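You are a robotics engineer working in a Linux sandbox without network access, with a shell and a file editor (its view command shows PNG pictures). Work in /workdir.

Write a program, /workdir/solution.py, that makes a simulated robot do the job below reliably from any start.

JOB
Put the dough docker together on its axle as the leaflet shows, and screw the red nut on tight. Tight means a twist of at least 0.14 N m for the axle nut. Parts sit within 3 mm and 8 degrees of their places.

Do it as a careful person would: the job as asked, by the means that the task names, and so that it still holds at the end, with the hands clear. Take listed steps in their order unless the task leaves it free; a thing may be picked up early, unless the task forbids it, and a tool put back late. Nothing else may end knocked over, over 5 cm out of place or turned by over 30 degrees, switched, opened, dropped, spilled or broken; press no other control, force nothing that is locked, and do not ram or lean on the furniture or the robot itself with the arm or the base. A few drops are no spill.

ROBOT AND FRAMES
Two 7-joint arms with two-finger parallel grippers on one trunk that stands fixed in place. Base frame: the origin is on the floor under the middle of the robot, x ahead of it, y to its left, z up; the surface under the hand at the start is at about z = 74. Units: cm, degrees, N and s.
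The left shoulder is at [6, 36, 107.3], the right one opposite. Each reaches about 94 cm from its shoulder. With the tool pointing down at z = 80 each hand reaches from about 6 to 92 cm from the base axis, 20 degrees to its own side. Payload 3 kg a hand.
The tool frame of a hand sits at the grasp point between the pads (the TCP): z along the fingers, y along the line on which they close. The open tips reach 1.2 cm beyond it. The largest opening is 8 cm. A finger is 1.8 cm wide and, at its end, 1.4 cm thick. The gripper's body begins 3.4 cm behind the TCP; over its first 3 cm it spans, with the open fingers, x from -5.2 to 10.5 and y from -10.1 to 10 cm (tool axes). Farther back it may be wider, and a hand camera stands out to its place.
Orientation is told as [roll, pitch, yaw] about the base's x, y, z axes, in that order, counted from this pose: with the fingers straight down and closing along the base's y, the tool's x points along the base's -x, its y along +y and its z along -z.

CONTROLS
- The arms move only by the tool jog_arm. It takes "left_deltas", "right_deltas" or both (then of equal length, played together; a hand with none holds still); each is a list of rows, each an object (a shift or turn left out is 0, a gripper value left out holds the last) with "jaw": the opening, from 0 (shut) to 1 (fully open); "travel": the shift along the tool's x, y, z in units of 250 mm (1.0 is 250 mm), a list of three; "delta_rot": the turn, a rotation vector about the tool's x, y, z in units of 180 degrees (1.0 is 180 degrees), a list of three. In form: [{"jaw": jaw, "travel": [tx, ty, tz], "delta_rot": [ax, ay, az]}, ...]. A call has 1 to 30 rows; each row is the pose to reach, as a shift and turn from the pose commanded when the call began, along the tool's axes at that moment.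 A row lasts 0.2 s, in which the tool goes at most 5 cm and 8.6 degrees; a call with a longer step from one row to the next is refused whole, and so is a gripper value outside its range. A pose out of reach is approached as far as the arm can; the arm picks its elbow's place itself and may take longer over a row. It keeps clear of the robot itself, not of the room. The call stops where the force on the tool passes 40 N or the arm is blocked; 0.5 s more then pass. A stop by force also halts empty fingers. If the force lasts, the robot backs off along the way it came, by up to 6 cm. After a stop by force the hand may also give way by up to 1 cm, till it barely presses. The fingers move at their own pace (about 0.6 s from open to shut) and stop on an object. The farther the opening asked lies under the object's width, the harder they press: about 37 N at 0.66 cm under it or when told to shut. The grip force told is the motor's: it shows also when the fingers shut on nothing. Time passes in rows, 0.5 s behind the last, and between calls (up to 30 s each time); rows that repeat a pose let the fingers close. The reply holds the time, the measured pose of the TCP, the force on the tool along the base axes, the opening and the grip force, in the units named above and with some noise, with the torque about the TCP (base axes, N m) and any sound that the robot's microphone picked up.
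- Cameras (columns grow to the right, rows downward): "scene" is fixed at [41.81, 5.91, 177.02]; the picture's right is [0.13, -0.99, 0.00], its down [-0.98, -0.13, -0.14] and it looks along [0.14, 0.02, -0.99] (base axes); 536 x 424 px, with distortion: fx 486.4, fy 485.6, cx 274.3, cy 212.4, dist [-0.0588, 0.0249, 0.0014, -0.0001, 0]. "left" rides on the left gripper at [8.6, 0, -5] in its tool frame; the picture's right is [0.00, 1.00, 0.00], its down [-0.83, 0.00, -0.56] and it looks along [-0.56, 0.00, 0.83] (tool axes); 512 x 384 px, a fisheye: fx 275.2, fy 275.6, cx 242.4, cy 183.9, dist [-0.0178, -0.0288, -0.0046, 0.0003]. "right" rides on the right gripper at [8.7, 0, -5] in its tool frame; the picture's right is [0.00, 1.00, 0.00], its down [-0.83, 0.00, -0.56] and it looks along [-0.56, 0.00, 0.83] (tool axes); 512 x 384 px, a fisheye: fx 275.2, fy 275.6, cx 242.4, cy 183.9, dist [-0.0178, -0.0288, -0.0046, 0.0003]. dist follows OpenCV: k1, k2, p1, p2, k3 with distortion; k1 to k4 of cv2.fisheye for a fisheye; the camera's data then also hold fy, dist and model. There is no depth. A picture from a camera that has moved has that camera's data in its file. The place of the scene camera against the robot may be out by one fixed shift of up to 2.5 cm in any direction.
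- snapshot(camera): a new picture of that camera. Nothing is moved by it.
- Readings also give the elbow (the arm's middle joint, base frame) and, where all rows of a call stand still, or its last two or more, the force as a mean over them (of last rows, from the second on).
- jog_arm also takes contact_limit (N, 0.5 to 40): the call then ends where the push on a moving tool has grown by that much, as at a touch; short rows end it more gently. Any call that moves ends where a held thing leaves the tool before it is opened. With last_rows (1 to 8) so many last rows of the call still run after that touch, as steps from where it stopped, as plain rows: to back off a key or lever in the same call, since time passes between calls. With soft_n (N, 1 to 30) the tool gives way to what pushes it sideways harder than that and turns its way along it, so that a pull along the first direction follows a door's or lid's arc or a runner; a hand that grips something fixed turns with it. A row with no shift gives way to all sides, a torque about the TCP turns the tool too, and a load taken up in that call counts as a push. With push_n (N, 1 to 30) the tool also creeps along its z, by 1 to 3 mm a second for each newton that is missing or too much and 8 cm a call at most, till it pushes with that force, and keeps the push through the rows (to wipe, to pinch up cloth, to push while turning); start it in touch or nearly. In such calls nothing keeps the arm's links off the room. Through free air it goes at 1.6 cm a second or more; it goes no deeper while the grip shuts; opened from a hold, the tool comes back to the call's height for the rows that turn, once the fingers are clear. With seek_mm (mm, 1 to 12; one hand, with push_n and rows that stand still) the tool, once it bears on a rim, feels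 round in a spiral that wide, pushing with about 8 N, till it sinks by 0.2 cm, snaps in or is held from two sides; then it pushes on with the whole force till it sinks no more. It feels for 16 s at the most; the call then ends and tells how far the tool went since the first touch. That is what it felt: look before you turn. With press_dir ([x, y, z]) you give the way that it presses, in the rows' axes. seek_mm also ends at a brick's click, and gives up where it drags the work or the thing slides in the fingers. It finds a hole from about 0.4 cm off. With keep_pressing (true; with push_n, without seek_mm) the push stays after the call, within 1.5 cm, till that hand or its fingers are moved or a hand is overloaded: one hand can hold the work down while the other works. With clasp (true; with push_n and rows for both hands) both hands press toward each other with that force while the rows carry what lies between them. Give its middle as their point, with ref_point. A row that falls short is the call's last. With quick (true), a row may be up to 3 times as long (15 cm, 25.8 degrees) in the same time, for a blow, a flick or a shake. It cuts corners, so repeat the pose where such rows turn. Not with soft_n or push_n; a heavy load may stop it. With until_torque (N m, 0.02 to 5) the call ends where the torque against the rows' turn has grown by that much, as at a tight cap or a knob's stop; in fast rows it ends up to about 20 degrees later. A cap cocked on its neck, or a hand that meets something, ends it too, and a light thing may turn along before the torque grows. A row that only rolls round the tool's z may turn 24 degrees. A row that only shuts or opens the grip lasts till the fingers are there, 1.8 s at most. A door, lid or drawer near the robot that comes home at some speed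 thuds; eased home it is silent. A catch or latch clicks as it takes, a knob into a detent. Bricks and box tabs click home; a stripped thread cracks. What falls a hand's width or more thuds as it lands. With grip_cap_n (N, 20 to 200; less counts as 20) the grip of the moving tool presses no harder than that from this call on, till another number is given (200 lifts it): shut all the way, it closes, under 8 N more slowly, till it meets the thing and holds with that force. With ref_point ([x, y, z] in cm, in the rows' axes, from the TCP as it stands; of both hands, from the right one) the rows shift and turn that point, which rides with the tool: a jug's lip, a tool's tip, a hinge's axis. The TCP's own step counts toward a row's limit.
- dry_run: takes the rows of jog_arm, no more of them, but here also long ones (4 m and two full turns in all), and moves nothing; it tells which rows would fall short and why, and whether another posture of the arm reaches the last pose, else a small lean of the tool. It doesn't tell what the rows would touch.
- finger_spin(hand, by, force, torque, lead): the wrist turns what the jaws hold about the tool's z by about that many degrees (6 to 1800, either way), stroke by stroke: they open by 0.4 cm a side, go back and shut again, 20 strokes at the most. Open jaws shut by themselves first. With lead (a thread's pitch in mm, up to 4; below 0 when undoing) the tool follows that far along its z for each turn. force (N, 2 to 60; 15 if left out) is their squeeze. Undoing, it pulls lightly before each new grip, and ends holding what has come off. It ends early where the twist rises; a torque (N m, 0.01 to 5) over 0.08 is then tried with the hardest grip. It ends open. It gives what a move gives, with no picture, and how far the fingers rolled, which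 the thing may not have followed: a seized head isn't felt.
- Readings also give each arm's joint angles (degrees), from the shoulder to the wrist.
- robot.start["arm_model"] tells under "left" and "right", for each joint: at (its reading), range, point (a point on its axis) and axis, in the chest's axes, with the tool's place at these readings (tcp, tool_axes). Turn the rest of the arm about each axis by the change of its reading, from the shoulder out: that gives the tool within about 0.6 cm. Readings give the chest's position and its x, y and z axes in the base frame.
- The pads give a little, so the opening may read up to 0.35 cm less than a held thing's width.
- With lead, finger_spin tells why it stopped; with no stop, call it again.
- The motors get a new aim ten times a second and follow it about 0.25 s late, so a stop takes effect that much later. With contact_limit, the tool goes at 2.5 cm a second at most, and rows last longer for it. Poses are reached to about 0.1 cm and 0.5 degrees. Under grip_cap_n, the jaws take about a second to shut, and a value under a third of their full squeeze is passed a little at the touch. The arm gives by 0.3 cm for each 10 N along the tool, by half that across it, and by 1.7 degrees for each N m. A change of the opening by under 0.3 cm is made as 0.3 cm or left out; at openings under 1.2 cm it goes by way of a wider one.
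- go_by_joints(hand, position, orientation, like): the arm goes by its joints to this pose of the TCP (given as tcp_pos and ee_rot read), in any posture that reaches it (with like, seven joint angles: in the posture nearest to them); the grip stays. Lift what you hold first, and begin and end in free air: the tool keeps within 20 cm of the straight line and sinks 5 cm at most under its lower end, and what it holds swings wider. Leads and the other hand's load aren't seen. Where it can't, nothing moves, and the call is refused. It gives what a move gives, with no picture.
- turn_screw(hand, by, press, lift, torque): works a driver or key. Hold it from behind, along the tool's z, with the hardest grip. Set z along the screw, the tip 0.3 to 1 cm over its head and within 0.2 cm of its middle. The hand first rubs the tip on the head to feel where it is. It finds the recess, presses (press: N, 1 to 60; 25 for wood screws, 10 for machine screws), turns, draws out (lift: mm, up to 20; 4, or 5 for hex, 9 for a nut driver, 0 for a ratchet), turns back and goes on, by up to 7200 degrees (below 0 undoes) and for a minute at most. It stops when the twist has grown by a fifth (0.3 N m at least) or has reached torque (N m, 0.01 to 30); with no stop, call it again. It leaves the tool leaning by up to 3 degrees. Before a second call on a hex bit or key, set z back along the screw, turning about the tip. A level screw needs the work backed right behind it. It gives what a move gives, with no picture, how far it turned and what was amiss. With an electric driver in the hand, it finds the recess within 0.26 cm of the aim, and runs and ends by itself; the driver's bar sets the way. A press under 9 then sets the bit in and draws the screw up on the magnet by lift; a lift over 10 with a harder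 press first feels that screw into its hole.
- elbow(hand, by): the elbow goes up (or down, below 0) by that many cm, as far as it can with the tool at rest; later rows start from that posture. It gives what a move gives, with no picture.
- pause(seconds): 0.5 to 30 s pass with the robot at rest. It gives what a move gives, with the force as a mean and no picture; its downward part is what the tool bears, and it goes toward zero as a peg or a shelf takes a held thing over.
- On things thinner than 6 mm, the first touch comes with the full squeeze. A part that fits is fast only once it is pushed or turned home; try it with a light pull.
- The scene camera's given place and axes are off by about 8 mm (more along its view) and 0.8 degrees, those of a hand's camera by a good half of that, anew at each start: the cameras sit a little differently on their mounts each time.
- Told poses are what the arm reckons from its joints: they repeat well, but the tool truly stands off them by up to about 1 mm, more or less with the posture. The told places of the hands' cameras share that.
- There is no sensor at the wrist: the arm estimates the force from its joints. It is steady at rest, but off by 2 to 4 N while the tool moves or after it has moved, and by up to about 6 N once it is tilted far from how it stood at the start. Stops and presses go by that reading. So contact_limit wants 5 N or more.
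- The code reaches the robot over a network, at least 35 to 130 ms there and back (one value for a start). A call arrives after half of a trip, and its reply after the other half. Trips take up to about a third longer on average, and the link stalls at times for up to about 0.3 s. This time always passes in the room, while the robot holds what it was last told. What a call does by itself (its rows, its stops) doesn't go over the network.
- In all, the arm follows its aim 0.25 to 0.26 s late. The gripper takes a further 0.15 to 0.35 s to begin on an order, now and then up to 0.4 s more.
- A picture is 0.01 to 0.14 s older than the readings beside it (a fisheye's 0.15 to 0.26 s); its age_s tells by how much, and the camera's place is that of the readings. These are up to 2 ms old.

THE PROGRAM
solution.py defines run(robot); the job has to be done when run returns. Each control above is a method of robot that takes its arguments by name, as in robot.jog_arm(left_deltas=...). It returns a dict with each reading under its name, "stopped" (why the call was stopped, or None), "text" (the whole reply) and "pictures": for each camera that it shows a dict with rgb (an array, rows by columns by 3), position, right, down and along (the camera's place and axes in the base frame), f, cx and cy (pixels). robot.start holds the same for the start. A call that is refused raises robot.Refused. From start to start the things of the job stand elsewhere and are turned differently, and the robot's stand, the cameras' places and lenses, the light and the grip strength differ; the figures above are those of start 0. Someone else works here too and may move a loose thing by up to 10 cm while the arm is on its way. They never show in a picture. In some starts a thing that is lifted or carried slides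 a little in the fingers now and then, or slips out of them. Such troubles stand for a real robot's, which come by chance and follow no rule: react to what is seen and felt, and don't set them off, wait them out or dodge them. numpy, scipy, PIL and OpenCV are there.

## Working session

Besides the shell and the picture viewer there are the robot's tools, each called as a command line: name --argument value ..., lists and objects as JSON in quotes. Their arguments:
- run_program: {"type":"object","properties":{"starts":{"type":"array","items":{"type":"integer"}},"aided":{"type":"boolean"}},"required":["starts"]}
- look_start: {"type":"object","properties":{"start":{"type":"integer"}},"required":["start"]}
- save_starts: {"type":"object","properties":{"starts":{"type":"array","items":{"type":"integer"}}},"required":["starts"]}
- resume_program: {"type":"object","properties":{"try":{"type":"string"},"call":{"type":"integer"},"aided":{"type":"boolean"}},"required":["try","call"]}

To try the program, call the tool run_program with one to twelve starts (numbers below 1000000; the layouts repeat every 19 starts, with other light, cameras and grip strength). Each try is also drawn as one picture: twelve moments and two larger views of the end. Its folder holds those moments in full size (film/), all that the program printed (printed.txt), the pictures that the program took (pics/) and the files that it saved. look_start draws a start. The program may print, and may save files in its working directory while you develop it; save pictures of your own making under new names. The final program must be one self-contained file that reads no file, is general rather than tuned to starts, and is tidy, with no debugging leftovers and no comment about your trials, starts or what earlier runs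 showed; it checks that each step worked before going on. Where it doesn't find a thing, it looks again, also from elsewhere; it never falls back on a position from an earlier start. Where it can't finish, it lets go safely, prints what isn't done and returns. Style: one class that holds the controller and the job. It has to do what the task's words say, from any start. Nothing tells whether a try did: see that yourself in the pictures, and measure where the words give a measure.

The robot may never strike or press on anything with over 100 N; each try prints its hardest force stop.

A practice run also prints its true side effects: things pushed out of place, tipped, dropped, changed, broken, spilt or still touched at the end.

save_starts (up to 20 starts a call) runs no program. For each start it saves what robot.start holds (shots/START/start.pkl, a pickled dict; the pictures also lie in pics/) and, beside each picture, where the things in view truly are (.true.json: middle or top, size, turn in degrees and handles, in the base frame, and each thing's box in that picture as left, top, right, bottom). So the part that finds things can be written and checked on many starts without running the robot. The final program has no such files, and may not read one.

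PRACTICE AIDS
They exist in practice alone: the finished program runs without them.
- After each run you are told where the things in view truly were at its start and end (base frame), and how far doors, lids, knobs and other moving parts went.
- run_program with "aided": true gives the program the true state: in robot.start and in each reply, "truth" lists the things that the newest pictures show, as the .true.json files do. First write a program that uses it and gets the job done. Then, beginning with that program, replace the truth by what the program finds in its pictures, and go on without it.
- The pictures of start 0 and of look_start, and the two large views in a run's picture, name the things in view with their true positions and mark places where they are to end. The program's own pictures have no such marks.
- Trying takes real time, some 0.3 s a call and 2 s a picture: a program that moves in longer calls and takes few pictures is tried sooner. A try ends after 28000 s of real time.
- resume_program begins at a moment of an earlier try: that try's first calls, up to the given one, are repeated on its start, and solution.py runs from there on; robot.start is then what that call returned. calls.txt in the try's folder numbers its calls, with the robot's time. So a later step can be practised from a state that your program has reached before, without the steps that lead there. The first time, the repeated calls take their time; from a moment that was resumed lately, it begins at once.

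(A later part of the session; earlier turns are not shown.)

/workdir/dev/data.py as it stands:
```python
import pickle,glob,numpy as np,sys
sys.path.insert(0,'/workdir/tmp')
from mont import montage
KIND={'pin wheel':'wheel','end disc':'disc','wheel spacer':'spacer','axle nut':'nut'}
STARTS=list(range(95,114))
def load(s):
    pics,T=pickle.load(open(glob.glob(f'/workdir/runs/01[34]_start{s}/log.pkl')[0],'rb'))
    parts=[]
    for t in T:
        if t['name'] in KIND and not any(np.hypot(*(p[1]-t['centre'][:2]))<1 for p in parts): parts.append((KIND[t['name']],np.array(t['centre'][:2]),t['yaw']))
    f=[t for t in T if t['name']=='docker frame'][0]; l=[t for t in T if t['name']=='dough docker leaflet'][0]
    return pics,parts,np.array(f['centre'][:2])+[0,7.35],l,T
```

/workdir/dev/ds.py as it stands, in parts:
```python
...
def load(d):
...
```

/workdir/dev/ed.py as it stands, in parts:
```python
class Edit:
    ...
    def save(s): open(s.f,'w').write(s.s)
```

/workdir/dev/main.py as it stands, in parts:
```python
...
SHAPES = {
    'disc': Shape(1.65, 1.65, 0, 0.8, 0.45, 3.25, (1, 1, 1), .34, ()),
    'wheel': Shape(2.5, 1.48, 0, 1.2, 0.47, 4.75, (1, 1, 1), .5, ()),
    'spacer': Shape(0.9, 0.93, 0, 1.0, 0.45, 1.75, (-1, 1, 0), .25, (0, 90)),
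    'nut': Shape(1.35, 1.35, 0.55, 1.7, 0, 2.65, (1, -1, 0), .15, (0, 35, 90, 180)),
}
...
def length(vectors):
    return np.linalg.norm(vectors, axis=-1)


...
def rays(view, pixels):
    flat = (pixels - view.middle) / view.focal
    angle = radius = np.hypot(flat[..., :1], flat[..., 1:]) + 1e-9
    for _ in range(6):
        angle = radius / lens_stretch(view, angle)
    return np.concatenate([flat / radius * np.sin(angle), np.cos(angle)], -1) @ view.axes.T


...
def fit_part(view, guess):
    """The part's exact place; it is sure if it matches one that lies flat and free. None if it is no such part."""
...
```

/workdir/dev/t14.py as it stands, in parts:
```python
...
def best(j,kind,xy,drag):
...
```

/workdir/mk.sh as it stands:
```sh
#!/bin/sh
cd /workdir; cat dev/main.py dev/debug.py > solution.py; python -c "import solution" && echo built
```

```bash
cd /workdir && cat dev/debug.py && cat dev/x3.py && cat dev/sum.py && cat dev/t11.py && cat dev/t25.py && cat dev/ds.py && cat dev/show.py && ls runs | tail -30
```

```text
# ======== practice hook ========
import functools, time as _time, pickle as _pickle, traceback as _tb
np.set_printoptions(precision=2, suppress=True, linewidth=200)
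_LOG = []
_STATE = Record(calls=0, depth=0, t=0.0, pics=[], readings=[])


def note(*a):
    _LOG.append(f'{_STATE.calls:4d} {_STATE.t:7.1f} ' + '  ' * _STATE.depth + ' '.join(_fmt(x) for x in a))


def _fmt(x):
    if isinstance(x, Record):
        if hasattr(x, 'pose') and hasattr(x, 'part'):
            return f'<{x.part.kind} {x.part.foot} {x.hand} {x.pose} rel={x.release} sure={x.part.sure} lean={x.part.lean},{x.part.toward} direct={x.direct} cost={x.cost:.1f}>'
        if hasattr(x, 'rgb'):
            return '<view>'
        if hasattr(x, 'foot'):
            return f'<{x.kind} {x.foot}>'
        return '<rec>'
    if isinstance(x, (float, np.floating)):
        return f'{x:.2f}'
    if isinstance(x, (list, tuple)):
        return '[' + ' '.join(_fmt(y) for y in x) + ']'
    return str(x)


class _Spy:
    def __init__(self, robot):
        self._r = robot
        self.start, self.Refused = robot.start, robot.Refused

    def __getattr__(self, name):
        def call(**kw):
            _STATE.calls += 1
            r = getattr(self._r, name)(**kw)
            _STATE.t = r.get('time', _STATE.t)
            hand = kw.get('hand') or kw.get('camera') or ('left' if 'left_deltas' in kw else 'right')
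            if name == 'snapshot':
                _STATE.pics.append((_STATE.calls, hand, r['pictures'][hand], r.get('truth'), r.get(f'{hand}_tcp_pos'), r.get(f'{hand}_ee_rot')))
            _STATE.readings.append((_STATE.calls, name, hand, {k: v for k, v in kw.items() if 'deltas' not in k}, {k: v for k, v in r.items() if k != 'pictures'}))
            extra = [k for k in r if k not in self.start and k not in ('stopped', 'text', 'pictures', 'truth', 'taken', 'stops so far') and 'mean force' not in k and 'joints allow' not in k and 'hardest' not in k and 'stopped in' not in k]
            if r.get('stopped') or name == 'elbow' or (extra and name != 'finger_spin'):
                note('!', name, hand, (r.get('stopped') or '').replace('stopped in ', '').split('; the commanded')[0], 'pos', r.get(f'{hand}_tcp_pos'), 'w', r.get(f'{hand}_grip_width'), {k: r[k] for k in extra})
            return r
        return call


def _wrap(name):
    f = getattr(DockerAssembly, name, None)
    if f is None:
        return

    @functools.wraps(f)
    def g(self, *a, **k):
        quiet = name in _QUIET
        if not quiet:
            note('>', name, *a)
            _STATE.depth += 1
        try:
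            r = f(self, *a, **k)
        finally:
            _STATE.depth -= not quiet
        if quiet:
            note('=', name, *a, '->', r, *([self.width(a[0])] if name == 'holds' else []))
        elif r is not None:
            note('<', name, r)
        if name == 'survey':
            note('axle', self.axle, 'mount', self.mount)
            note('parts', self.parts)
        return r
    setattr(DockerAssembly, name, g)


def _peek(name):
    f = getattr(DockerAssembly, name)

    def g(self, hand, *a):
        self.look(hand)
        truth, tcp = _STATE.readings[-1][4].get('truth'), self.pose[hand][:3]
        if truth:
            t = min([t for t in truth if t['name'] in ('pin wheel', 'end disc', 'wheel spacer', 'axle nut')], key=lambda t: length(np.array(t['centre']) - tcp))
            note('HELD', t['name'], 'centre-tcp', np.array(t['centre']) - tcp, 'tilt', t.get('tilt'), 'w', self.width(hand))
        return f(self, hand, *a)
    setattr(DockerAssembly, name, g)


_peek('thread_on')
_peek('screw_on')
_QUIET = ['plan', 'lower', 'holds', 'top_score', 'feel_for_axle', 'spin']
for _n in _QUIET + ['survey', 'search', 'approach', 'pick', 'set_down', 'thread_on', 'screw_on', 'add_part', 'examine', 'regain']:
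    _wrap(_n)


def run(robot):
    t0 = _time.process_time()
    try:
        DockerAssembly(_Spy(robot)).run()
    except Exception:
        print(_tb.format_exc()[-600:])
        note(_tb.format_exc())
    note('cpu', _time.process_time() - t0)
    open('log.txt', 'w').write('\n'.join(_LOG) + '\n')
    _pickle.dump(_STATE.pics, open('pics.pkl', 'wb'))
    _pickle.dump(_STATE.readings, open('readings.pkl', 'wb'))


# ======== drop experiment ========
import random
class Dropper(DockerAssembly):
    rows_left = None
    def jog(self, hand, rows, **o):
        if self.rows_left is not None:
            for row in rows:
                self.rows_left -= 1
                if self.rows_left <= 0: row['jaw'] = 1
            self.rows_left -= 3
        return super().jog(hand, rows, **o)
    def truth(self):
        self.robot.pause(seconds=2)
        return [t for t in self.robot.snapshot(camera='scene')['truth'] if t['name'] in ('pin wheel', 'end disc', 'wheel spacer', 'axle nut')]
    def run(self):
        random.seed(str(self.robot.start['left_tcp_pos']))
        self.survey()
        for kind in ORDER[:random.choice([1, 2, 4])]:
            self.add_part(kind); self.stack.top = self.seat_height() + SHAPES[kind].height; self.done += 1
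        for kind in ['spacer', 'wheel', 'nut', 'spacer', 'wheel', 'disc', 'spacer', 'wheel', 'spacer', 'wheel', 'spacer']:
            grasp = self.approach(kind)
            if not grasp or not self.pick(grasp): continue
            hand = grasp.hand; self.rows_left = random.randint(1, 28)
            self.travel(hand, np.r_[self.stack.middle, 93.4, 0, 0]); self.rows_left = None
            self.set_fingers(hand, 8); self.robot.pause(seconds=2)
            self.look_for_parts(hand); note('DROP', kind)
        self.parts = []
        note('DATA'); self.search('none', 0)
        for h in SIDE: self.park(h)
        odd = {}
        for *_, r in _STATE.readings[-120:]:
            for t in r.get('truth') or []:
                if t['name'] in ('pin wheel', 'end disc', 'wheel spacer', 'axle nut') and length(np.array(t['centre'][:2]) - self.stack.middle) > .5: odd[t['name'], *np.round(t['centre'])] = t
        for t in odd.values():
            if min(t['tilt'], 180 - t['tilt'] + 99 * (t['name'] == 'axle nut')) > 4 or t['centre'][2] > 75.1:
                print(t['name'], t['centre'], t['tilt'], 'axle', self.stack.middle.round(1))
                xy = np.array(t['centre'][:2]); hand = 'left' if xy[1] > 0 else 'right'; self.make_way_for(hand)
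                poses = np.array([np.r_[xy - 5 * heading(SIDE[hand] * yaw), 93.4, SIDE[hand] * yaw, 0] for yaw in (30, -60, -150)])
                note('ROUND', t['name'], t['centre']); self.look_from(hand, poses[np.isfinite(self.pose_costs(hand, poses, 8))])
        print('parts seen', len(odd), 'on axle', self.done)
DockerAssembly = Dropper
"""compact summary of a batch: python dev/sum.py NNN [-v start]"""
import sys,glob,re,pickle,numpy as np
ORDER=['end disc']+['pin wheel','wheel spacer']*4+['pin wheel','end disc','axle nut']
for d in sorted(glob.glob(f'/workdir/runs/{sys.argv[1]}_start*'),key=lambda d:int(d.split('start')[1])):
    try: L=open(d+'/log.txt').read().split('\n')
    except Exception: print(d,'no log'); continue
    R=pickle.load(open(d+'/readings.pkl','rb')); ev=[]; part=-1; tops=[]; spins=[]
    for l in L:
        w=l.split()
        if len(w)<3: continue
        n=w[0]
        if '> add_part' in l: part+=1
        tag=f'{part}@{n}'
        if '> search' in l: ev.append(f'{tag} search')
        elif '< examine' in l: ev.append(f'{tag} exam '+re.search(r'lean=([\d.]+)',l)[1])
        elif '< regain' in l: ev.append(f'{tag} regain {w[-1]}')
        elif '> set_down' in l: ev.append('sd')
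        elif '< pick False' in l: ev.append(f'{tag} miss')
        elif 'left the tool' in l: ev.append(f'{tag} SLIP z={l.split("pos [")[1].split("]")[0].split()[2]}')
        elif '= feel_for_axle' in l: ev.append(f'{tag} seek {w[-1]}')
        elif '_on False' in l: ev.append(f'{tag} NOFIT')
        elif '= top_score' in l: tops.append(float(w[-1]))
        elif '= spin' in l: spins.append(w[-2].strip('[').split('.')[0]+'!'*('True' in l))
        elif ' ! ' in l and "{'heard': 'thud'}" not in l and 'changed by as much' not in l and 'it sank' not in l and 'first touch' not in l and 'twist at' not in l: ev.append(tag+' '+re.sub(r'\s+',' ',l.split(' ! ')[1]).replace('jog_arm ','')[:150])
        elif '= lower' in l and float(l.split('->')[0].split()[5])<80 and float(w[-1])>.15: ev.append(f'{tag} touch {w[-1]}')
        elif 'Traceback' in l: ev.append('TRACEBACK')
    ax=re.search(r"axle \{'\w+': array\(\[ *([-\d.]+) *, *([-\d.]+)",'\n'.join(L))
    el=max(r['left_elbow'][1] for *_,r in R if 'left_elbow' in r)
    F=max(max(np.linalg.norm(r[f'{h}_force']) for h in('left','right')) for *_,r in R if 'left_force' in r)
    out=[e for i,e in enumerate(ev) if i<22]
    print(d.split('start')[1],f'calls {len(R)} t {max(r.get("time",0) for *_,r in R):.0f} cpu {L[-2].split()[-1]} wall-elbow {float(ax[2])+50-el if ax else 0:.1f} F {F:.0f} top {min(tops,default=0):.2f} spin {" ".join(spins)} |','; '.join(out),f'(+{len(ev)-22})' if len(ev)>22 else '',open(d+'/printed.txt').read().strip()[:200])
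from main import *
from data import *
import time
from multiprocessing import Pool
np.set_printoptions(precision=1,suppress=True,linewidth=200)
class Fake:
    start=pickle.load(open('../shots/0/start.pkl','rb'))
def world(s):
    pics,parts,A,l,T=load(s); j=DockerAssembly(Fake())
    views=[make_view(h,p,np.zeros(6)) for h,t,p in pics if t!='start']; t=time.time()
    seen=[p for v in views for p in sightings(v)]; t1=time.time()-t; t=time.time()
    for h in SIDE: j.recalibrate(h,views,seen)
    t2=time.time()-t
    axle,way=find_stand(views[:8]); leaflet=find_leaflet(views[:8],axle); axle=find_axle(views[8:],axle)
    j.stack=solid(axle,AXLE_FOOT+6,2.5)
    blocks = [solid(axle + way * (start + end) / 2, TABLE + height, half=((end - start) / 2, half_width), way=way) for start, end, half_width, height in STAND_BLOCKS]
    j.fixed = [solid(axle, AXLE_TIP, AXLE_RADIUS), j.stack] + blocks + leaflet + [solid(axle + m, 200, half=h) for m, h in [((WALL_BEHIND + 50, 0), (50, 100)), ((0, WALL_BESIDE + 50), (100, 50))]]
    floor = at_height(GRID, TABLE)
    j.clutter = find_clutter(views) & (distance_to(blocks, floor) > 8) & (distance_to(leaflet, floor) > 3)
    for v in views: j.update_parts(v,[p for p in seen if p.view is v])
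    for h in SIDE:
        if arm_posture(j.shoulder[h],np.array([[*axle,93.4,0,0]]))[0].min()>2: j.axle[h]=axle
    return j,(axle-A,way,t1,t2)
def job(s):
    cv2.setNumThreads(1)
    j,info=world(s); out=f'{s} {len(j.parts)} {info[0]*10} {info[1]} t {info[2]:.1f} {info[3]:.1f} {list(j.axle)}'; im=np.uint8(np.dstack([j.clutter*255,(distance_to(j.obstacles(),at_height(GRID,TABLE))==0)*255,0*j.clutter])[::-1,::-1])
    j.stack.top=AXLE_FOOT
    for k in ORDER:
        t=time.time(); g=j.plan(k)
        if not g: out+=f'\n    {k} NO PLAN {[p.foot for p in j.parts if p.kind==k]}'; continue
        c=j.clearance(g.hand,g.pose[None],open_width(k),g.part)[0]; sp,bend,roll,_=arm_posture(j.shoulder[g.hand],g.pose[None])
        if g.cost>5.5: out+=f'\n    {k} {g.part.foot[:2]} {g.hand} {g.pose} direct {g.direct} cost {g.cost:.1f} room {c:.1f} spare {sp} bend {bend} t {time.time()-t:.1f}'
        j.parts=[p for p in j.parts if p is not g.part]; j.stack.top+=SHAPES[k].height
    return out,im
if __name__=='__main__':
    R=Pool(2).map(job,STARTS); print('\n'.join(r[0] for r in R)); montage([r[1].copy() for r in R[:12]],4,.6,'../tmp/a.png',STARTS)
"""phantoms on empty table; sure / doubtful statistics"""
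from ds import *
from multiprocessing import Pool
R=pickle.load(open('../tmp/cands.pkl','rb'))
def job(i):
    cv2.setNumThreads(1); v,L=R[i]; rng=np.random.default_rng(i); out=[]
    for g in L:
        p=fit_part(v,g)
        if g.true and p: out.append((g.kind,'close' if v.eye[2]<93 and length(project(v,g.foot)-[242,170])<100 else 'far',p.sure,p.misfit,p.oversize,p.contrast))
        elif p and g.foot[1]<-28 and g.kind=='disc': out.append((g.kind,'kit',p.sure,p.misfit,p.oversize,p.contrast))
    for k in SHAPES:
        for _ in range(2):
            r=rays(v,rng.uniform([120,40],[360,220])); f=v.eye+r*(74-v.eye[2])/r[2]
            if any(length(t.centre[:2]-f[:2])<5 for t in v.truth) or f[0]>80: continue
            p=fit_part(v,Record(kind=k,foot=f,spin=0))
            if p: out.append((k,'empty',p.sure and length(p.foot-f)<1,p.misfit,p.oversize,p.contrast))
    return out
if __name__=='__main__':
    O=sum(Pool(2).map(job,range(len(R))),[]); np.set_printoptions(precision=2,suppress=True)
    for k in SHAPES:
        for c in('close','far','empty','kit'):
            a=np.array([o[2:] for o in O if o[:2]==(k,c)],float)
            if len(a): s=a[a[:,0]>0]; print(k,c,len(a),'sure',len(s),'misfit',np.percentile(a[:,1],[0,50,100]),'size',np.percentile(a[:,2],[0,50,100]),'contrast of sure',np.percentile(s[:,3],[0,5,50,100]) if len(s) else '', s[:5,1:3].tolist() if c=='kit' else '')
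"""dataset of aided runs: views with mounts and truth"""
import pickle,glob,os,sys
from main import *
import main
KIND={'pin wheel':'wheel','end disc':'disc','wheel spacer':'spacer','axle nut':'nut'}
def load(d):
    P=pickle.load(open(d+'/pics.pkl','rb'))
    if not os.path.exists(d+'/mount.pkl'):
        M={}
        for h in SIDE:
            V=[make_view(h,p[2],np.zeros(6)) for p in P[:16] if p[1]==h]
            M[h]=calibrate([s for v in V for s in sightings(v)],np.zeros(6))
        pickle.dump(M,open(d+'/mount.pkl','wb'))
    M=pickle.load(open(d+'/mount.pkl','rb')); out=[]; seen=set()
    for n,h,pic,T,_,_ in P:
        key=(h,*np.round(pic['position']),*np.round(pic['along'],1),len(T))
        if key in seen: continue
        seen.add(key); v=make_view(h,pic,M[h]); v.n=n; v.run=d[-12:]
        v.truth=[Record(kind=KIND[t['name']],centre=np.array(t['centre']),tilt=t['tilt'],yaw=t['yaw']) for t in T if t['name'] in KIND]; out.append(v)
    return out
import pickle,sys,cv2,numpy as np
sys.path.insert(0,'/workdir/tmp')
from mont import montage
def pics(run): return pickle.load(open(f'/workdir/runs/{run}/pics.pkl','rb'))
if __name__=='__main__':
    ims=[];labs=[]
    for a in sys.argv[1:]:
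        run,n=a.split(':'); P=pics(run); p=min(P,key=lambda p:abs(p[0]-int(n)))
        ims.append(np.ascontiguousarray(p[2]['rgb'][...,::-1])); labs.append(f'{run[-3:]}:{p[0]}')
    montage(ims,min(3,len(ims)),1.0,'/workdir/tmp/a.png',labs)
019_start103
019_start104
019_start105
019_start106
019_start107
019_start110
019_start112
019_start96
019_start98
019_start99
020_start107
021_start100
021_start102
021_start106
021_start107
021_start108
021_start109
021_start111
021_start113
021_start96
021_start99
022_start96
023_start114
023_start115
023_start116
023_start117
023_start118
023_start119
023_start120
023_start121
```

```bash
cd /workdir/dev && export OMP_NUM_THREADS=1 OPENBLAS_NUM_THREADS=1 && cat > t26.py <<'E'
from ds import *
from multiprocessing import Pool
R=pickle.load(open('../tmp/cands.pkl','rb'))
def job(i):
    cv2.setNumThreads(1); v,L=R[i]; rng=np.random.default_rng(i); out=[]
    for g in L:
        if g.kind!='wheel' or not g.true: continue
        p=fit_part(v,g)
        if p and p.sure: out.append(('true',p.misfit,p.oversize,p.contrast,length(p.foot-v.eye),i,*p.foot[:2]))
    for k in SHAPES:
        for _ in range(2):
            r=rays(v,rng.uniform([120,40],[360,220])); f=v.eye+r*(74-v.eye[2])/r[2]
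            if k!='wheel' or any(length(t.centre[:2]-f[:2])<5 for t in v.truth) or f[0]>80: continue
            p=fit_part(v,Record(kind=k,foot=f,spin=0))
            if p and p.sure and length(p.foot-f)<1: out.append(('empty',p.misfit,p.oversize,p.contrast,length(p.foot-v.eye),i,*p.foot[:2]))
    return out
if __name__=='__main__':
    O=sum(Pool(2).map(job,range(len(R))),[]); np.set_printoptions(precision=2,suppress=True)
    a=np.array([o[1:] for o in O if o[0]=='true']); print(np.percentile(a[:,:4],[0,5,50,95,100],axis=0))
    print(np.array([o[1:] for o in O if o[0]=='empty']))
    pickle.dump([o[1:] for o in O if o[0]=='empty'],open('../tmp/ph.pkl','wb'))
E
time python t26.py
```

```text
[[ 0.16 -0.05  0.53 14.27]
 [ 0.21 -0.02  0.73 16.54]
 [ 0.28  0.    0.93 33.43]
 [ 0.37  0.04  1.26 46.43]
 [ 0.5   0.06  1.55 61.92]]
[[  0.4   -0.01   0.12  14.94  64.    71.16  14.14]
 [  0.46  -0.02   0.77  24.86 111.    68.91  -4.28]
 [  0.48  -0.01   0.8   25.02 179.    73.95   0.8 ]
 [  0.42  -0.02   0.81  37.45 253.    66.31  -9.87]
 [  0.46  -0.01   0.24  24.41 304.    55.87   4.49]
 [  0.22  -0.02   0.55  35.11 369.    70.39 -30.94]
 [  0.31  -0.02   0.12  35.59 432.    79.07 -31.49]]
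real	1m5.608s
user	1m58.393s
sys	0m0.678s
```

```bash
cd /workdir && export OMP_NUM_THREADS=1 OPENBLAS_NUM_THREADS=1 && python - <<'E'
import sys; sys.path.insert(0,'dev'); from ed import Edit; e=Edit()
e.rep("misfit=best.fun.std(), oversize=best.x[3], contrast=seen.std())","misfit=best.fun.std(), oversize=best.x[3])")
e.save()
E
sed -i 's/seen=\[p for v in views for p in sightings(v)\]/seen=[p for v in views for p in sightings(v) if p.sure]/' dev/t11.py && ./mk.sh && cd dev && time python t11.py
```

```text
built
95 12 [-0.9 -1. ] [ 0. -1.] t 7.8 1.2 ['left', 'right']
    spacer [54.2 -7.1] left [  54.1   -7.2   75.7 -140.    30. ] direct False cost 6.4 room 1.1 spare [15.1] bend [42.9] t 2.8
96 13 [ 0.5 -1.2] [ 0. -1.] t 8.2 1.2 ['left', 'right']
    spacer [69.  -2.1] right [ 69.5  -2.2  75.7 170.  -20. ] direct False cost 9.4 room 0.7 spare [2.] bend [86.3] t 3.2
97 12 [ 0.4 -0.3] [ 0. -1.] t 7.2 0.9 ['left', 'right']
98 12 [ 1.1 -0.7] [ 0. -1.] t 8.2 1.0 ['left', 'right']
99 12 [ 1.2 -0.1] [ 0. -1.] t 7.8 1.1 ['left', 'right']
100 12 [-0.8  0.7] [ 0. -1.] t 8.0 1.1 ['left', 'right']
    spacer [ 66.7 -12.9] right [ 66.6 -12.8  75.7 -10.  -30. ] direct False cost 6.7 room 1.2 spare [20.8] bend [5.6] t 2.7
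    wheel [85.9 -1. ] right [ 85.4  -1.3  75.7 209.3  30. ] direct False cost 11.1 room 0.8 spare [0.9] bend [37.3] t 0.7
101 12 [0.2 0.6] [ 0. -1.] t 7.5 1.3 ['left', 'right']
102 12 [-0.6 -0.5] [ 0. -1.] t 7.6 0.9 ['left', 'right']
    wheel [91.2 24.4] left [ 90.5  25.2  75.7 -48.2 -30. ] direct False cost 10.0 room 1.4 spare [0.5] bend [48.1] t 0.7
103 12 [-0.1  1.1] [ 0. -1.] t 7.7 1.5 ['left', 'right']
104 12 [ 0.5 -0.5] [ 0. -1.] t 7.3 1.1 ['left', 'right']
105 12 [0.7 1.2] [ 0. -1.] t 7.3 1.2 ['left', 'right']
106 12 [0.7 0.4] [ 0. -1.] t 7.1 1.6 ['left', 'right']
107 12 [0.6 1. ] [ 0. -1.] t 8.2 0.9 ['left', 'right']
108 12 [0.9 0.6] [ 0. -1.] t 7.2 0.9 ['left', 'right']
    spacer [ 57.6 -11.8] right [ 57.5 -11.8  75.7  40.  -20. ] direct False cost 5.9 room 1.3 spare [27.5] bend [5.5] t 1.9
    disc [57.3 -5.1] left [ 57.2  -5.1  75.7   0.  -30. ] direct False cost 6.5 room 1.2 spare [19.6] bend [10.5] t 2.7
109 13 [ 0.  -0.7] [ 0. -1.] t 6.8 1.1 ['left', 'right']
110 12 [-0.7  0.5] [ 0. -1.] t 7.6 0.7 ['left', 'right']
    wheel [70.1 13.1] left [  70.5   13.3   75.6 -159.   -10. ] direct False cost 8.2 room 0.8 spare [8.6] bend [63.] t 2.2
111 12 [1.4 0. ] [ 0. -1.] t 7.6 1.0 ['left', 'right']
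112 12 [ 0.7 -0.5] [ 0. -1.] t 8.2 0.9 ['left', 'right']
    spacer [67.8 -2.8] right [ 68.8  -2.8  75.7 180.  -20. ] direct False cost 11.6 room 0.6 spare [2.3] bend [87.2] t 2.7
113 12 [1.2 0. ] [ 0. -1.] t 7.1 0.8 ['left', 'right']
real	3m25.863s
user	6m7.002s
sys	0m5.850s
```

run_program --starts '[95,96,100,102,107,108,111,112]' --aided true

```text
start 95: the program ran to its end; ended at 879 s after 553 calls; force stops 0; side effects: none; picture: runs/024_start95/film.png
truly, at the start (base frame, cm): end disc middle [69.5, 10.7, 74.4], turned -173.0 degrees; pin wheel middle [51.6, -20.1, 74.6], turned -120.0 degrees; wheel spacer middle [56.2, 12.1, 74.5], turned 8.0 degrees; pin wheel middle [49.7, 29.7, 74.6], turned -41.0 degrees; wheel spacer middle [57.5, 8.5, 74.5], turned 13.0 degrees; pin wheel middle [49.8, 11.4, 74.6], turned 67.0 degrees; wheel spacer middle [54.3, -7.0, 74.5], turned -157.0 degrees; pin wheel middle [61.1, 17.9, 74.6], turned 85.0 degrees; wheel spacer middle [74.3, -6.7, 74.5], turned -58.0 degrees; pin wheel middle [73.1, 2.0, 74.6], turned 48.0 degrees; end disc middle [72.9, 30.1, 74.4], turned -106.0 degrees; axle nut middle [53.2, -11.2, 74.9], turned -172.0 degrees; docker frame middle [63.3, -6.3, 82.8], turned -90.0 degrees; stone spring middle [55.3, -36.5, 74.8], turned -90.0 degrees; crank washer middle [62.3, -36.5, 74.2], turned -90.0 degrees; stone casing middle [63.8, -43.5, 76.6], turned -90.0 degrees
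truly, at the end (base frame, cm): end disc middle [63.3, 1.0, 87.7], turned -103.0 degrees; pin wheel middle [63.3, 1.0, 82.3], turned -135.0 degrees; pin wheel middle [63.3, 1.0, 86.7], turned -43.0 degrees; pin wheel middle [63.3, 1.0, 78.0], turned 102.0 degrees; pin wheel middle [63.3, 1.0, 80.2], turned 105.0 degrees; pin wheel middle [63.3, 1.0, 84.5], turned 76.0 degrees; end disc middle [63.3, 1.0, 77.0], turned -86.0 degrees; axle nut middle [63.3, 1.0, 89.1], turned 158.0 degrees; stone spring middle [55.3, -36.5, 74.8], turned -90.0 degrees; stone casing middle [63.8, -43.5, 76.6], turned -90.0 degrees; bed stone middle [55.3, -43.5, 74.8], turned -90.0 degrees; crank washer middle [62.3, -36.5, 74.2], turned -90.0 degrees; crank nut middle [70.3, -36.0, 74.9], turned -90.0 degrees; cork pad middle [55.3, -51.5, 74.4], turned -90.0 degrees; runner stone middle [63.3, -52.2, 75.0], turned -90.0 degrees; docker frame middle [63.3, -6.3, 82.8], turned -90.0 degrees

start 96: the program ran to its end; ended at 1568 s after 905 calls; force stops 0; side effects: none; picture: runs/024_start96/film.png
truly, at the start (base frame, cm): end disc middle [43.6, -0.9, 74.4], turned -177.0 degrees; pin wheel middle [60.7, 32.3, 74.6], turned -173.0 degrees; wheel spacer middle [71.6, -17.0, 74.5], turned 122.0 degrees; pin wheel middle [65.8, 9.7, 74.6], turned 141.0 degrees; wheel spacer middle [68.9, -2.0, 74.5], turned 13.0 degrees; pin wheel middle [46.6, 14.2, 74.6], turned 87.0 degrees; wheel spacer middle [76.4, -9.2, 74.5], turned 68.0 degrees; pin wheel middle [50.7, -8.6, 74.6], turned -10.0 degrees; wheel spacer middle [57.1, -25.3, 74.5], turned -80.0 degrees; pin wheel middle [75.9, 7.1, 74.6], turned 2.0 degrees; end disc middle [63.8, 20.2, 74.4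], turned 74.0 degrees; axle nut middle [54.5, 9.6, 74.9], turned -41.0 degrees; docker frame middle [63.3, -6.3, 82.8], turned -90.0 degrees; stone spring middle [55.3, -36.5, 74.8], turned -90.0 degrees; crank washer middle [62.3, -36.5, 74.2], turned -90.0 degrees; bed stone middle [55.3, -43.5, 74.8], turned -90.0 degrees
truly, at the end (base frame, cm): pin wheel middle [63.3, 1.0, 78.0], turned -164.0 degrees; wheel spacer middle [70.9, -23.0, 74.5], turned -34.0 degrees; pin wheel middle [65.8, 9.7, 74.6], turned 141.0 degrees; wheel spacer middle [68.9, -2.0, 74.5], turned 13.0 degrees; pin wheel middle [46.6, 14.2, 74.6], turned 87.0 degrees; wheel spacer middle [76.4, -9.2, 74.5], turned 68.0 degrees; pin wheel middle [50.7, -8.6, 74.6], turned -10.0 degrees; wheel spacer middle [57.1, -25.3, 74.5], turned -80.0 degrees; pin wheel middle [75.9, 7.1, 74.6], turned 2.0 degrees; end disc middle [63.8, 20.2, 74.4], turned 74.0 degrees; axle nut middle [54.5, 9.6, 74.9], turned -41.0 degrees; stone spring middle [55.3, -36.5, 74.8], turned -90.0 degrees; stone casing middle [63.8, -43.5, 76.6], turned -90.0 degrees; bed stone middle [55.3, -43.5, 74.8], turned -90.0 degrees; crank washer middle [62.3, -36.5, 74.2], turned -90.0 degrees; crank nut middle [70.3, -36.0, 74.9], turned -90.0 degrees
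Stopped: the spacer could not be put on the axle. Not done: spacer, wheel, spacer, wheel, spacer, wheel, spacer, wheel, disc, nut.

start 100: the program ran to its end; ended at 1080 s after 808 calls; force stops 0; side effects: none; picture: runs/024_start100/film.png
truly, at the start (base frame, cm): end disc middle [64.7, 10.7, 74.4], turned -119.0 degrees; pin wheel middle [56.1, 12.3, 74.6], turned 84.0 degrees; wheel spacer middle [74.2, -29.2, 74.5], turned -83.0 degrees; pin wheel middle [69.8, 29.8, 74.6], turned 168.0 degrees; wheel spacer middle [64.8, -17.6, 74.5], turned 48.0 degrees; pin wheel middle [85.9, -1.0, 74.6], turned 65.0 degrees; wheel spacer middle [53.1, -12.3, 74.5], turned 4.0 degrees; pin wheel middle [85.2, 21.9, 74.6], turned 122.0 degrees; wheel spacer middle [66.8, -12.9, 74.5], turned 123.0 degrees; pin wheel middle [85.6, -9.4, 74.6], turned 77.0 degrees; end disc middle [61.9, -5.2, 74.4], turned -143.0 degrees; axle nut middle [73.0, 12.5, 74.9], turned 122.0 degrees; docker frame middle [73.3, -6.4, 82.8], turned -90.0 degrees
truly, at the end (base frame, cm): end disc middle [61.2, 0.3, 74.4], turned -159.0 degrees; pin wheel middle [73.4, 1.0, 80.2], turned 135.0 degrees; wheel spacer middle [73.4, 0.9, 83.4], turned -12.0 degrees; pin wheel middle [73.4, 1.0, 78.0], turned -165.0 degrees; wheel spacer middle [73.3, 1.0, 79.1], turned -12.0 degrees; pin wheel middle [85.9, -1.0, 74.6], turned 65.0 degrees; wheel spacer middle [73.4, 1.0, 81.2], turned -32.0 degrees; pin wheel middle [73.4, 0.9, 82.3], turned 135.0 degrees; wheel spacer middle [73.4, 1.0, 85.6], turned 166.0 degrees; pin wheel middle [73.4, 1.0, 84.5], turned 7.0 degrees; end disc middle [73.3, 1.0, 77.0], turned -103.0 degrees; axle nut middle [73.0, 12.5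, 74.9], turned 122.0 degrees; stone spring middle [65.3, -36.5, 74.8], turned -90.0 degrees; bed stone middle [65.3, -43.5, 74.8], turned -90.0 degrees; stone casing middle [73.8, -43.5, 76.6], turned -90.0 degrees; crank washer middle [72.3, -36.5, 74.2], turned -90.0 degrees
Stopped: the wheel could not be put on the axle. Not done: wheel, disc, nut.

start 102: the program ran to its end; ended at 1034 s after 641 calls; force stops 0; side effects: none; picture: runs/024_start102/film.png
truly, at the start (base frame, cm): end disc middle [49.8, 6.3, 74.4], turned -19.0 degrees; pin wheel middle [62.4, -17.3, 74.6], turned -101.0 degrees; wheel spacer middle [78.3, 9.7, 74.5], turned 144.0 degrees; pin wheel middle [91.3, 24.4, 74.6], turned -13.0 degrees; wheel spacer middle [50.3, -3.0, 74.5], turned -58.0 degrees; pin wheel middle [68.1, 24.2, 74.6], turned -147.0 degrees; wheel spacer middle [72.7, 8.0, 74.5], turned -162.0 degrees; pin wheel middle [69.3, 14.5, 74.6], turned -154.0 degrees; wheel spacer middle [76.0, -12.0, 74.5], turned 86.0 degrees; pin wheel middle [76.5, 0.2, 74.6], turned -138.0 degrees; end disc middle [51.6, 16.7, 74.4], turned -163.0 degrees; axle nut middle [74.2, -17.9, 74.9], turned -88.0 degrees; docker frame middle [63.3, -1.3, 82.8], turned -90.0 degrees; stone spring middle [55.3, -31.5, 74.8], turned -90.0 degrees; crank washer middle [62.3, -31.5, 74.2], turned -90.0 degrees; stone casing middle [63.8, -38.5, 76.6], turned -90.0 degrees
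truly, at the end (base frame, cm): end disc middle [63.3, 6.0, 87.7], turned -75.0 degrees; pin wheel middle [63.2, 6.0, 78.0], turned -165.0 degrees; wheel spacer middle [63.3, 6.0, 83.4], turned 143.0 degrees; pin wheel middle [63.3, 6.0, 86.7], turned -46.0 degrees; pin wheel middle [63.3, 6.0, 82.3], turned -135.0 degrees; wheel spacer middle [63.3, 6.0, 85.6], turned -30.0 degrees; pin wheel middle [63.3, 6.0, 80.2], turned -166.0 degrees; pin wheel middle [63.3, 6.0, 84.5], turned 15.0 degrees; end disc middle [63.2, 6.0, 77.0], turned -133.0 degrees; axle nut middle [63.3, 6.0, 89.1], turned -105.0 degrees; stone casing middle [63.8, -38.5, 76.6], turned -90.0 degrees; stone spring middle [55.3, -31.5, 74.8], turned -90.0 degrees; bed stone middle [55.3, -38.5, 74.8], turned -90.0 degrees; crank washer middle [62.3, -31.5, 74.2], turned -90.0 degrees; cork pad middle [55.3, -46.5, 74.4], turned -90.0 degrees; runner stone middle [63.3, -47.2, 75.0], turned -90.0 degrees

start 107: the program ran to its end; ended at 902 s after 578 calls; force stops 0; side effects: none; picture: runs/024_start107/film.png
truly, at the start (base frame, cm): end disc middle [59.3, 35.9, 74.4], turned -1.0 degrees; pin wheel middle [45.5, 19.5, 74.6], turned -144.0 degrees; wheel spacer middle [44.4, 2.4, 74.5], turned -124.0 degrees; pin wheel middle [77.4, 16.0, 74.6], turned -153.0 degrees; wheel spacer middle [67.4, -16.1, 74.5], turned 48.0 degrees; pin wheel middle [55.6, -5.5, 74.6], turned -73.0 degrees; wheel spacer middle [68.2, -9.9, 74.5], turned -57.0 degrees; pin wheel middle [70.1, 28.8, 74.6], turned -6.0 degrees; wheel spacer middle [73.1, -5.4, 74.5], turned -95.0 degrees; pin wheel middle [59.4, 23.0, 74.6], turned -139.0 degrees; end disc middle [71.1, -0.3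, 74.4], turned 2.0 degrees; axle nut middle [69.4, 15.8, 74.9], turned -35.0 degrees; docker frame middle [63.3, 3.6, 82.8], turned -90.0 degrees; stone spring middle [55.3, -26.5, 74.8], turned -90.0 degrees
truly, at the end (base frame, cm): end disc middle [63.3, 11.1, 77.0], turned 0.0 degrees; pin wheel middle [63.2, 11.0, 84.5], turned -105.0 degrees; pin wheel middle [63.2, 11.0, 80.2], turned -135.0 degrees; wheel spacer middle [63.2, 11.0, 85.6], turned 98.0 degrees; pin wheel middle [63.2, 11.0, 86.7], turned -135.0 degrees; pin wheel middle [63.2, 11.0, 78.0], turned 15.0 degrees; wheel spacer middle [63.2, 11.0, 83.4], turned 145.0 degrees; pin wheel middle [63.2, 11.0, 82.3], turned -104.0 degrees; end disc middle [63.2, 11.0, 87.7], turned -145.0 degrees; axle nut middle [63.3, 11.0, 89.1], turned 108.0 degrees; stone casing middle [63.8, -33.5, 76.6], turned -90.0 degrees; bed stone middle [55.3, -33.5, 74.8], turned -90.0 degrees; stone spring middle [55.3, -26.5, 74.8], turned -90.0 degrees; cork pad middle [55.3, -41.5, 74.4], turned -90.0 degrees; runner stone middle [63.3, -42.2, 75.0], turned -90.0 degrees; crank washer middle [62.3, -26.5, 74.2], turned -90.0 degrees

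start 108: the program ran to its end; ended at 1026 s after 654 calls; force stops 0; side effects: none; picture: runs/024_start108/film.png
truly, at the start (base frame, cm): end disc middle [57.2, -5.1, 74.4], turned -72.0 degrees; pin wheel middle [49.0, -20.4, 74.6], turned 21.0 degrees; wheel spacer middle [73.7, -12.1, 74.5], turned 47.0 degrees; pin wheel middle [64.6, 22.1, 74.6], turned -112.0 degrees; wheel spacer middle [55.7, -16.8, 74.5], turned -155.0 degrees; pin wheel middle [47.1, 7.8, 74.6], turned 177.0 degrees; wheel spacer middle [57.5, -11.8, 74.5], turned 15.0 degrees; pin wheel middle [72.7, 37.1, 74.6], turned 38.0 degrees; wheel spacer middle [76.0, 12.0, 74.5], turned -138.0 degrees; pin wheel middle [51.0, -0.7, 74.6], turned -86.0 degrees; end disc middle [71.3, -5.7, 74.4], turned 36.0 degrees; axle nut middle [69.8, -19.8, 74.9], turned -80.0 degrees; docker frame middle [63.3, -1.4, 82.8], turned -90.0 degrees; stone spring middle [55.3, -31.5, 74.8], turned -90.0 degrees; crank washer middle [62.3, -31.5, 74.2], turned -90.0 degrees; bed stone middle [55.3, -38.5, 74.8], turned -90.0 degrees
truly, at the end (base frame, cm): end disc middle [63.3, 6.0, 87.7], turned -63.0 degrees; pin wheel middle [63.3, 6.0, 84.5], turned 14.0 degrees; pin wheel middle [63.3, 6.0, 80.2], turned -73.0 degrees; pin wheel middle [63.3, 6.0, 86.7], turned 104.0 degrees; wheel spacer middle [63.3, 6.0, 85.6], turned 1.0 degrees; pin wheel middle [63.3, 6.0, 78.0], turned 45.0 degrees; pin wheel middle [63.3, 6.0, 82.3], turned -46.0 degrees; axle nut middle [63.3, 6.0, 89.1], turned -140.0 degrees; stone casing middle [63.8, -38.5, 76.6], turned -90.0 degrees; stone spring middle [55.3, -31.5, 74.8], turned -90.0 degrees; bed stone middle [55.3, -38.5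, 74.8], turned -90.0 degrees; crank washer middle [62.3, -31.5, 74.2], turned -90.0 degrees; cork pad middle [55.3, -46.5, 74.4], turned -90.0 degrees; runner stone middle [63.3, -47.2, 75.0], turned -90.0 degrees; crank nut middle [70.3, -31.0, 74.9], turned -90.0 degrees; crank grip middle [77.8, -32.5, 75.9], turned -90.0 degrees

start 111: the program ran to its end; ended at 1195 s after 756 calls; force stops 0; side effects: none; picture: runs/024_start111/film.png
truly, at the start (base frame, cm): end disc middle [71.1, 15.9, 74.4], turned -110.0 degrees; pin wheel middle [45.9, 7.9, 74.6], turned 166.0 degrees; wheel spacer middle [73.4, -4.9, 74.5], turned -16.0 degrees; pin wheel middle [61.7, 9.4, 74.6], turned -40.0 degrees; wheel spacer middle [59.6, -29.2, 74.5], turned -19.0 degrees; pin wheel middle [57.9, 28.8, 74.6], turned -175.0 degrees; wheel spacer middle [42.6, -9.5, 74.5], turned -120.0 degrees; pin wheel middle [70.5, -16.2, 74.6], turned 58.0 degrees; wheel spacer middle [62.6, -21.3, 74.5], turned -98.0 degrees; pin wheel middle [74.5, 25.9, 74.6], turned 133.0 degrees; end disc middle [70.2, 35.0, 74.4], turned 161.0 degrees; axle nut middle [53.6, -3.6, 74.9], turned 139.0 degrees; docker frame middle [63.3, -6.4, 82.8], turned -90.0 degrees; crank nut middle [70.3, -36.0, 74.9], turned -90.0 degrees; dough docker leaflet middle [90.4, -3.3, 87.3], turned -88.0 degrees; crank washer middle [62.3, -36.5, 74.2], turned -90.0 degrees
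truly, at the end (base frame, cm): end disc middle [63.3, 1.0, 77.0], turned -79.0 degrees; pin wheel middle [63.3, 1.0, 78.0], turned 105.0 degrees; wheel spacer middle [63.3, 1.0, 85.6], turned -47.0 degrees; pin wheel middle [63.3, 1.0, 84.5], turned 76.0 degrees; pin wheel middle [63.3, 1.0, 80.2], turned -167.0 degrees; pin wheel middle [63.3, 1.0, 86.7], turned 76.0 degrees; pin wheel middle [63.3, 1.0, 82.3], turned 170.0 degrees; end disc middle [63.3, 1.0, 87.7], turned 169.0 degrees; axle nut middle [63.3, 1.0, 89.1], turned 129.0 degrees; stone spring middle [55.3, -36.5, 74.8], turned -90.0 degrees; stone casing middle [63.8, -43.5, 76.6], turned -90.0 degrees; bed stone middle [55.3, -43.5, 74.8], turned -90.0 degrees; crank washer middle [62.3, -36.5, 74.2], turned -90.0 degrees; crank nut middle [70.3, -36.0, 74.9], turned -90.0 degrees; cork pad middle [55.3, -51.5, 74.4], turned -90.0 degrees; docker frame middle [63.3, -6.4, 82.8], turned -90.0 degrees

start 112: the program ran to its end; ended at 939 s after 599 calls; force stops 0; side effects: none; picture: runs/024_start112/film.png
truly, at the start (base frame, cm): end disc middle [65.3, 17.9, 74.4], turned -137.0 degrees; pin wheel middle [62.6, 26.0, 74.6], turned 105.0 degrees; wheel spacer middle [54.7, 1.9, 74.5], turned 11.0 degrees; pin wheel middle [35.1, 10.9, 74.6], turned -175.0 degrees; pin wheel middle [53.9, 23.9, 74.6], turned 171.0 degrees; wheel spacer middle [44.0, 4.0, 74.5], turned -158.0 degrees; pin wheel middle [60.9, 36.4, 74.6], turned -38.0 degrees; wheel spacer middle [68.5, -17.1, 74.5], turned 34.0 degrees; pin wheel middle [74.9, 31.6, 74.6], turned 154.0 degrees; end disc middle [74.4, -12.6, 74.4], turned -73.0 degrees; axle nut middle [76.0, 3.4, 74.9], turned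 40.0 degrees; docker frame middle [63.3, -1.3, 82.8], turned -90.0 degrees; stone spring middle [55.3, -31.5, 74.8], turned -90.0 degrees; crank washer middle [62.3, -31.5, 74.2], turned -90.0 degrees; crank nut middle [70.3, -31.0, 74.9], turned -90.0 degrees; stone casing middle [63.8, -38.5, 76.6], turned -90.0 degrees
truly, at the end (base frame, cm): end disc middle [63.3, 6.0, 87.7], turned -87.0 degrees; pin wheel middle [63.3, 6.0, 82.3], turned 136.0 degrees; pin wheel middle [63.3, 6.0, 84.5], turned 106.0 degrees; wheel spacer middle [63.3, 6.0, 85.6], turned -170.0 degrees; pin wheel middle [63.3, 6.0, 78.0], turned -165.0 degrees; pin wheel middle [63.3, 6.0, 86.7], turned 77.0 degrees; pin wheel middle [63.3, 6.0, 80.2], turned 166.0 degrees; end disc middle [63.3, 6.0, 77.0], turned -92.0 degrees; axle nut middle [63.3, 6.0, 89.1], turned 81.0 degrees; stone casing middle [63.8, -38.5, 76.6], turned -90.0 degrees; stone spring middle [55.3, -31.5, 74.8], turned -90.0 degrees; bed stone middle [55.3, -38.5, 74.8], turned -90.0 degrees; crank washer middle [62.3, -31.5, 74.2], turned -90.0 degrees; cork pad middle [55.3, -46.5, 74.4], turned -90.0 degrees; runner stone middle [63.3, -47.2, 75.0], turned -90.0 degrees; crank nut middle [70.3, -31.0, 74.9], turned -90.0 degrees
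```

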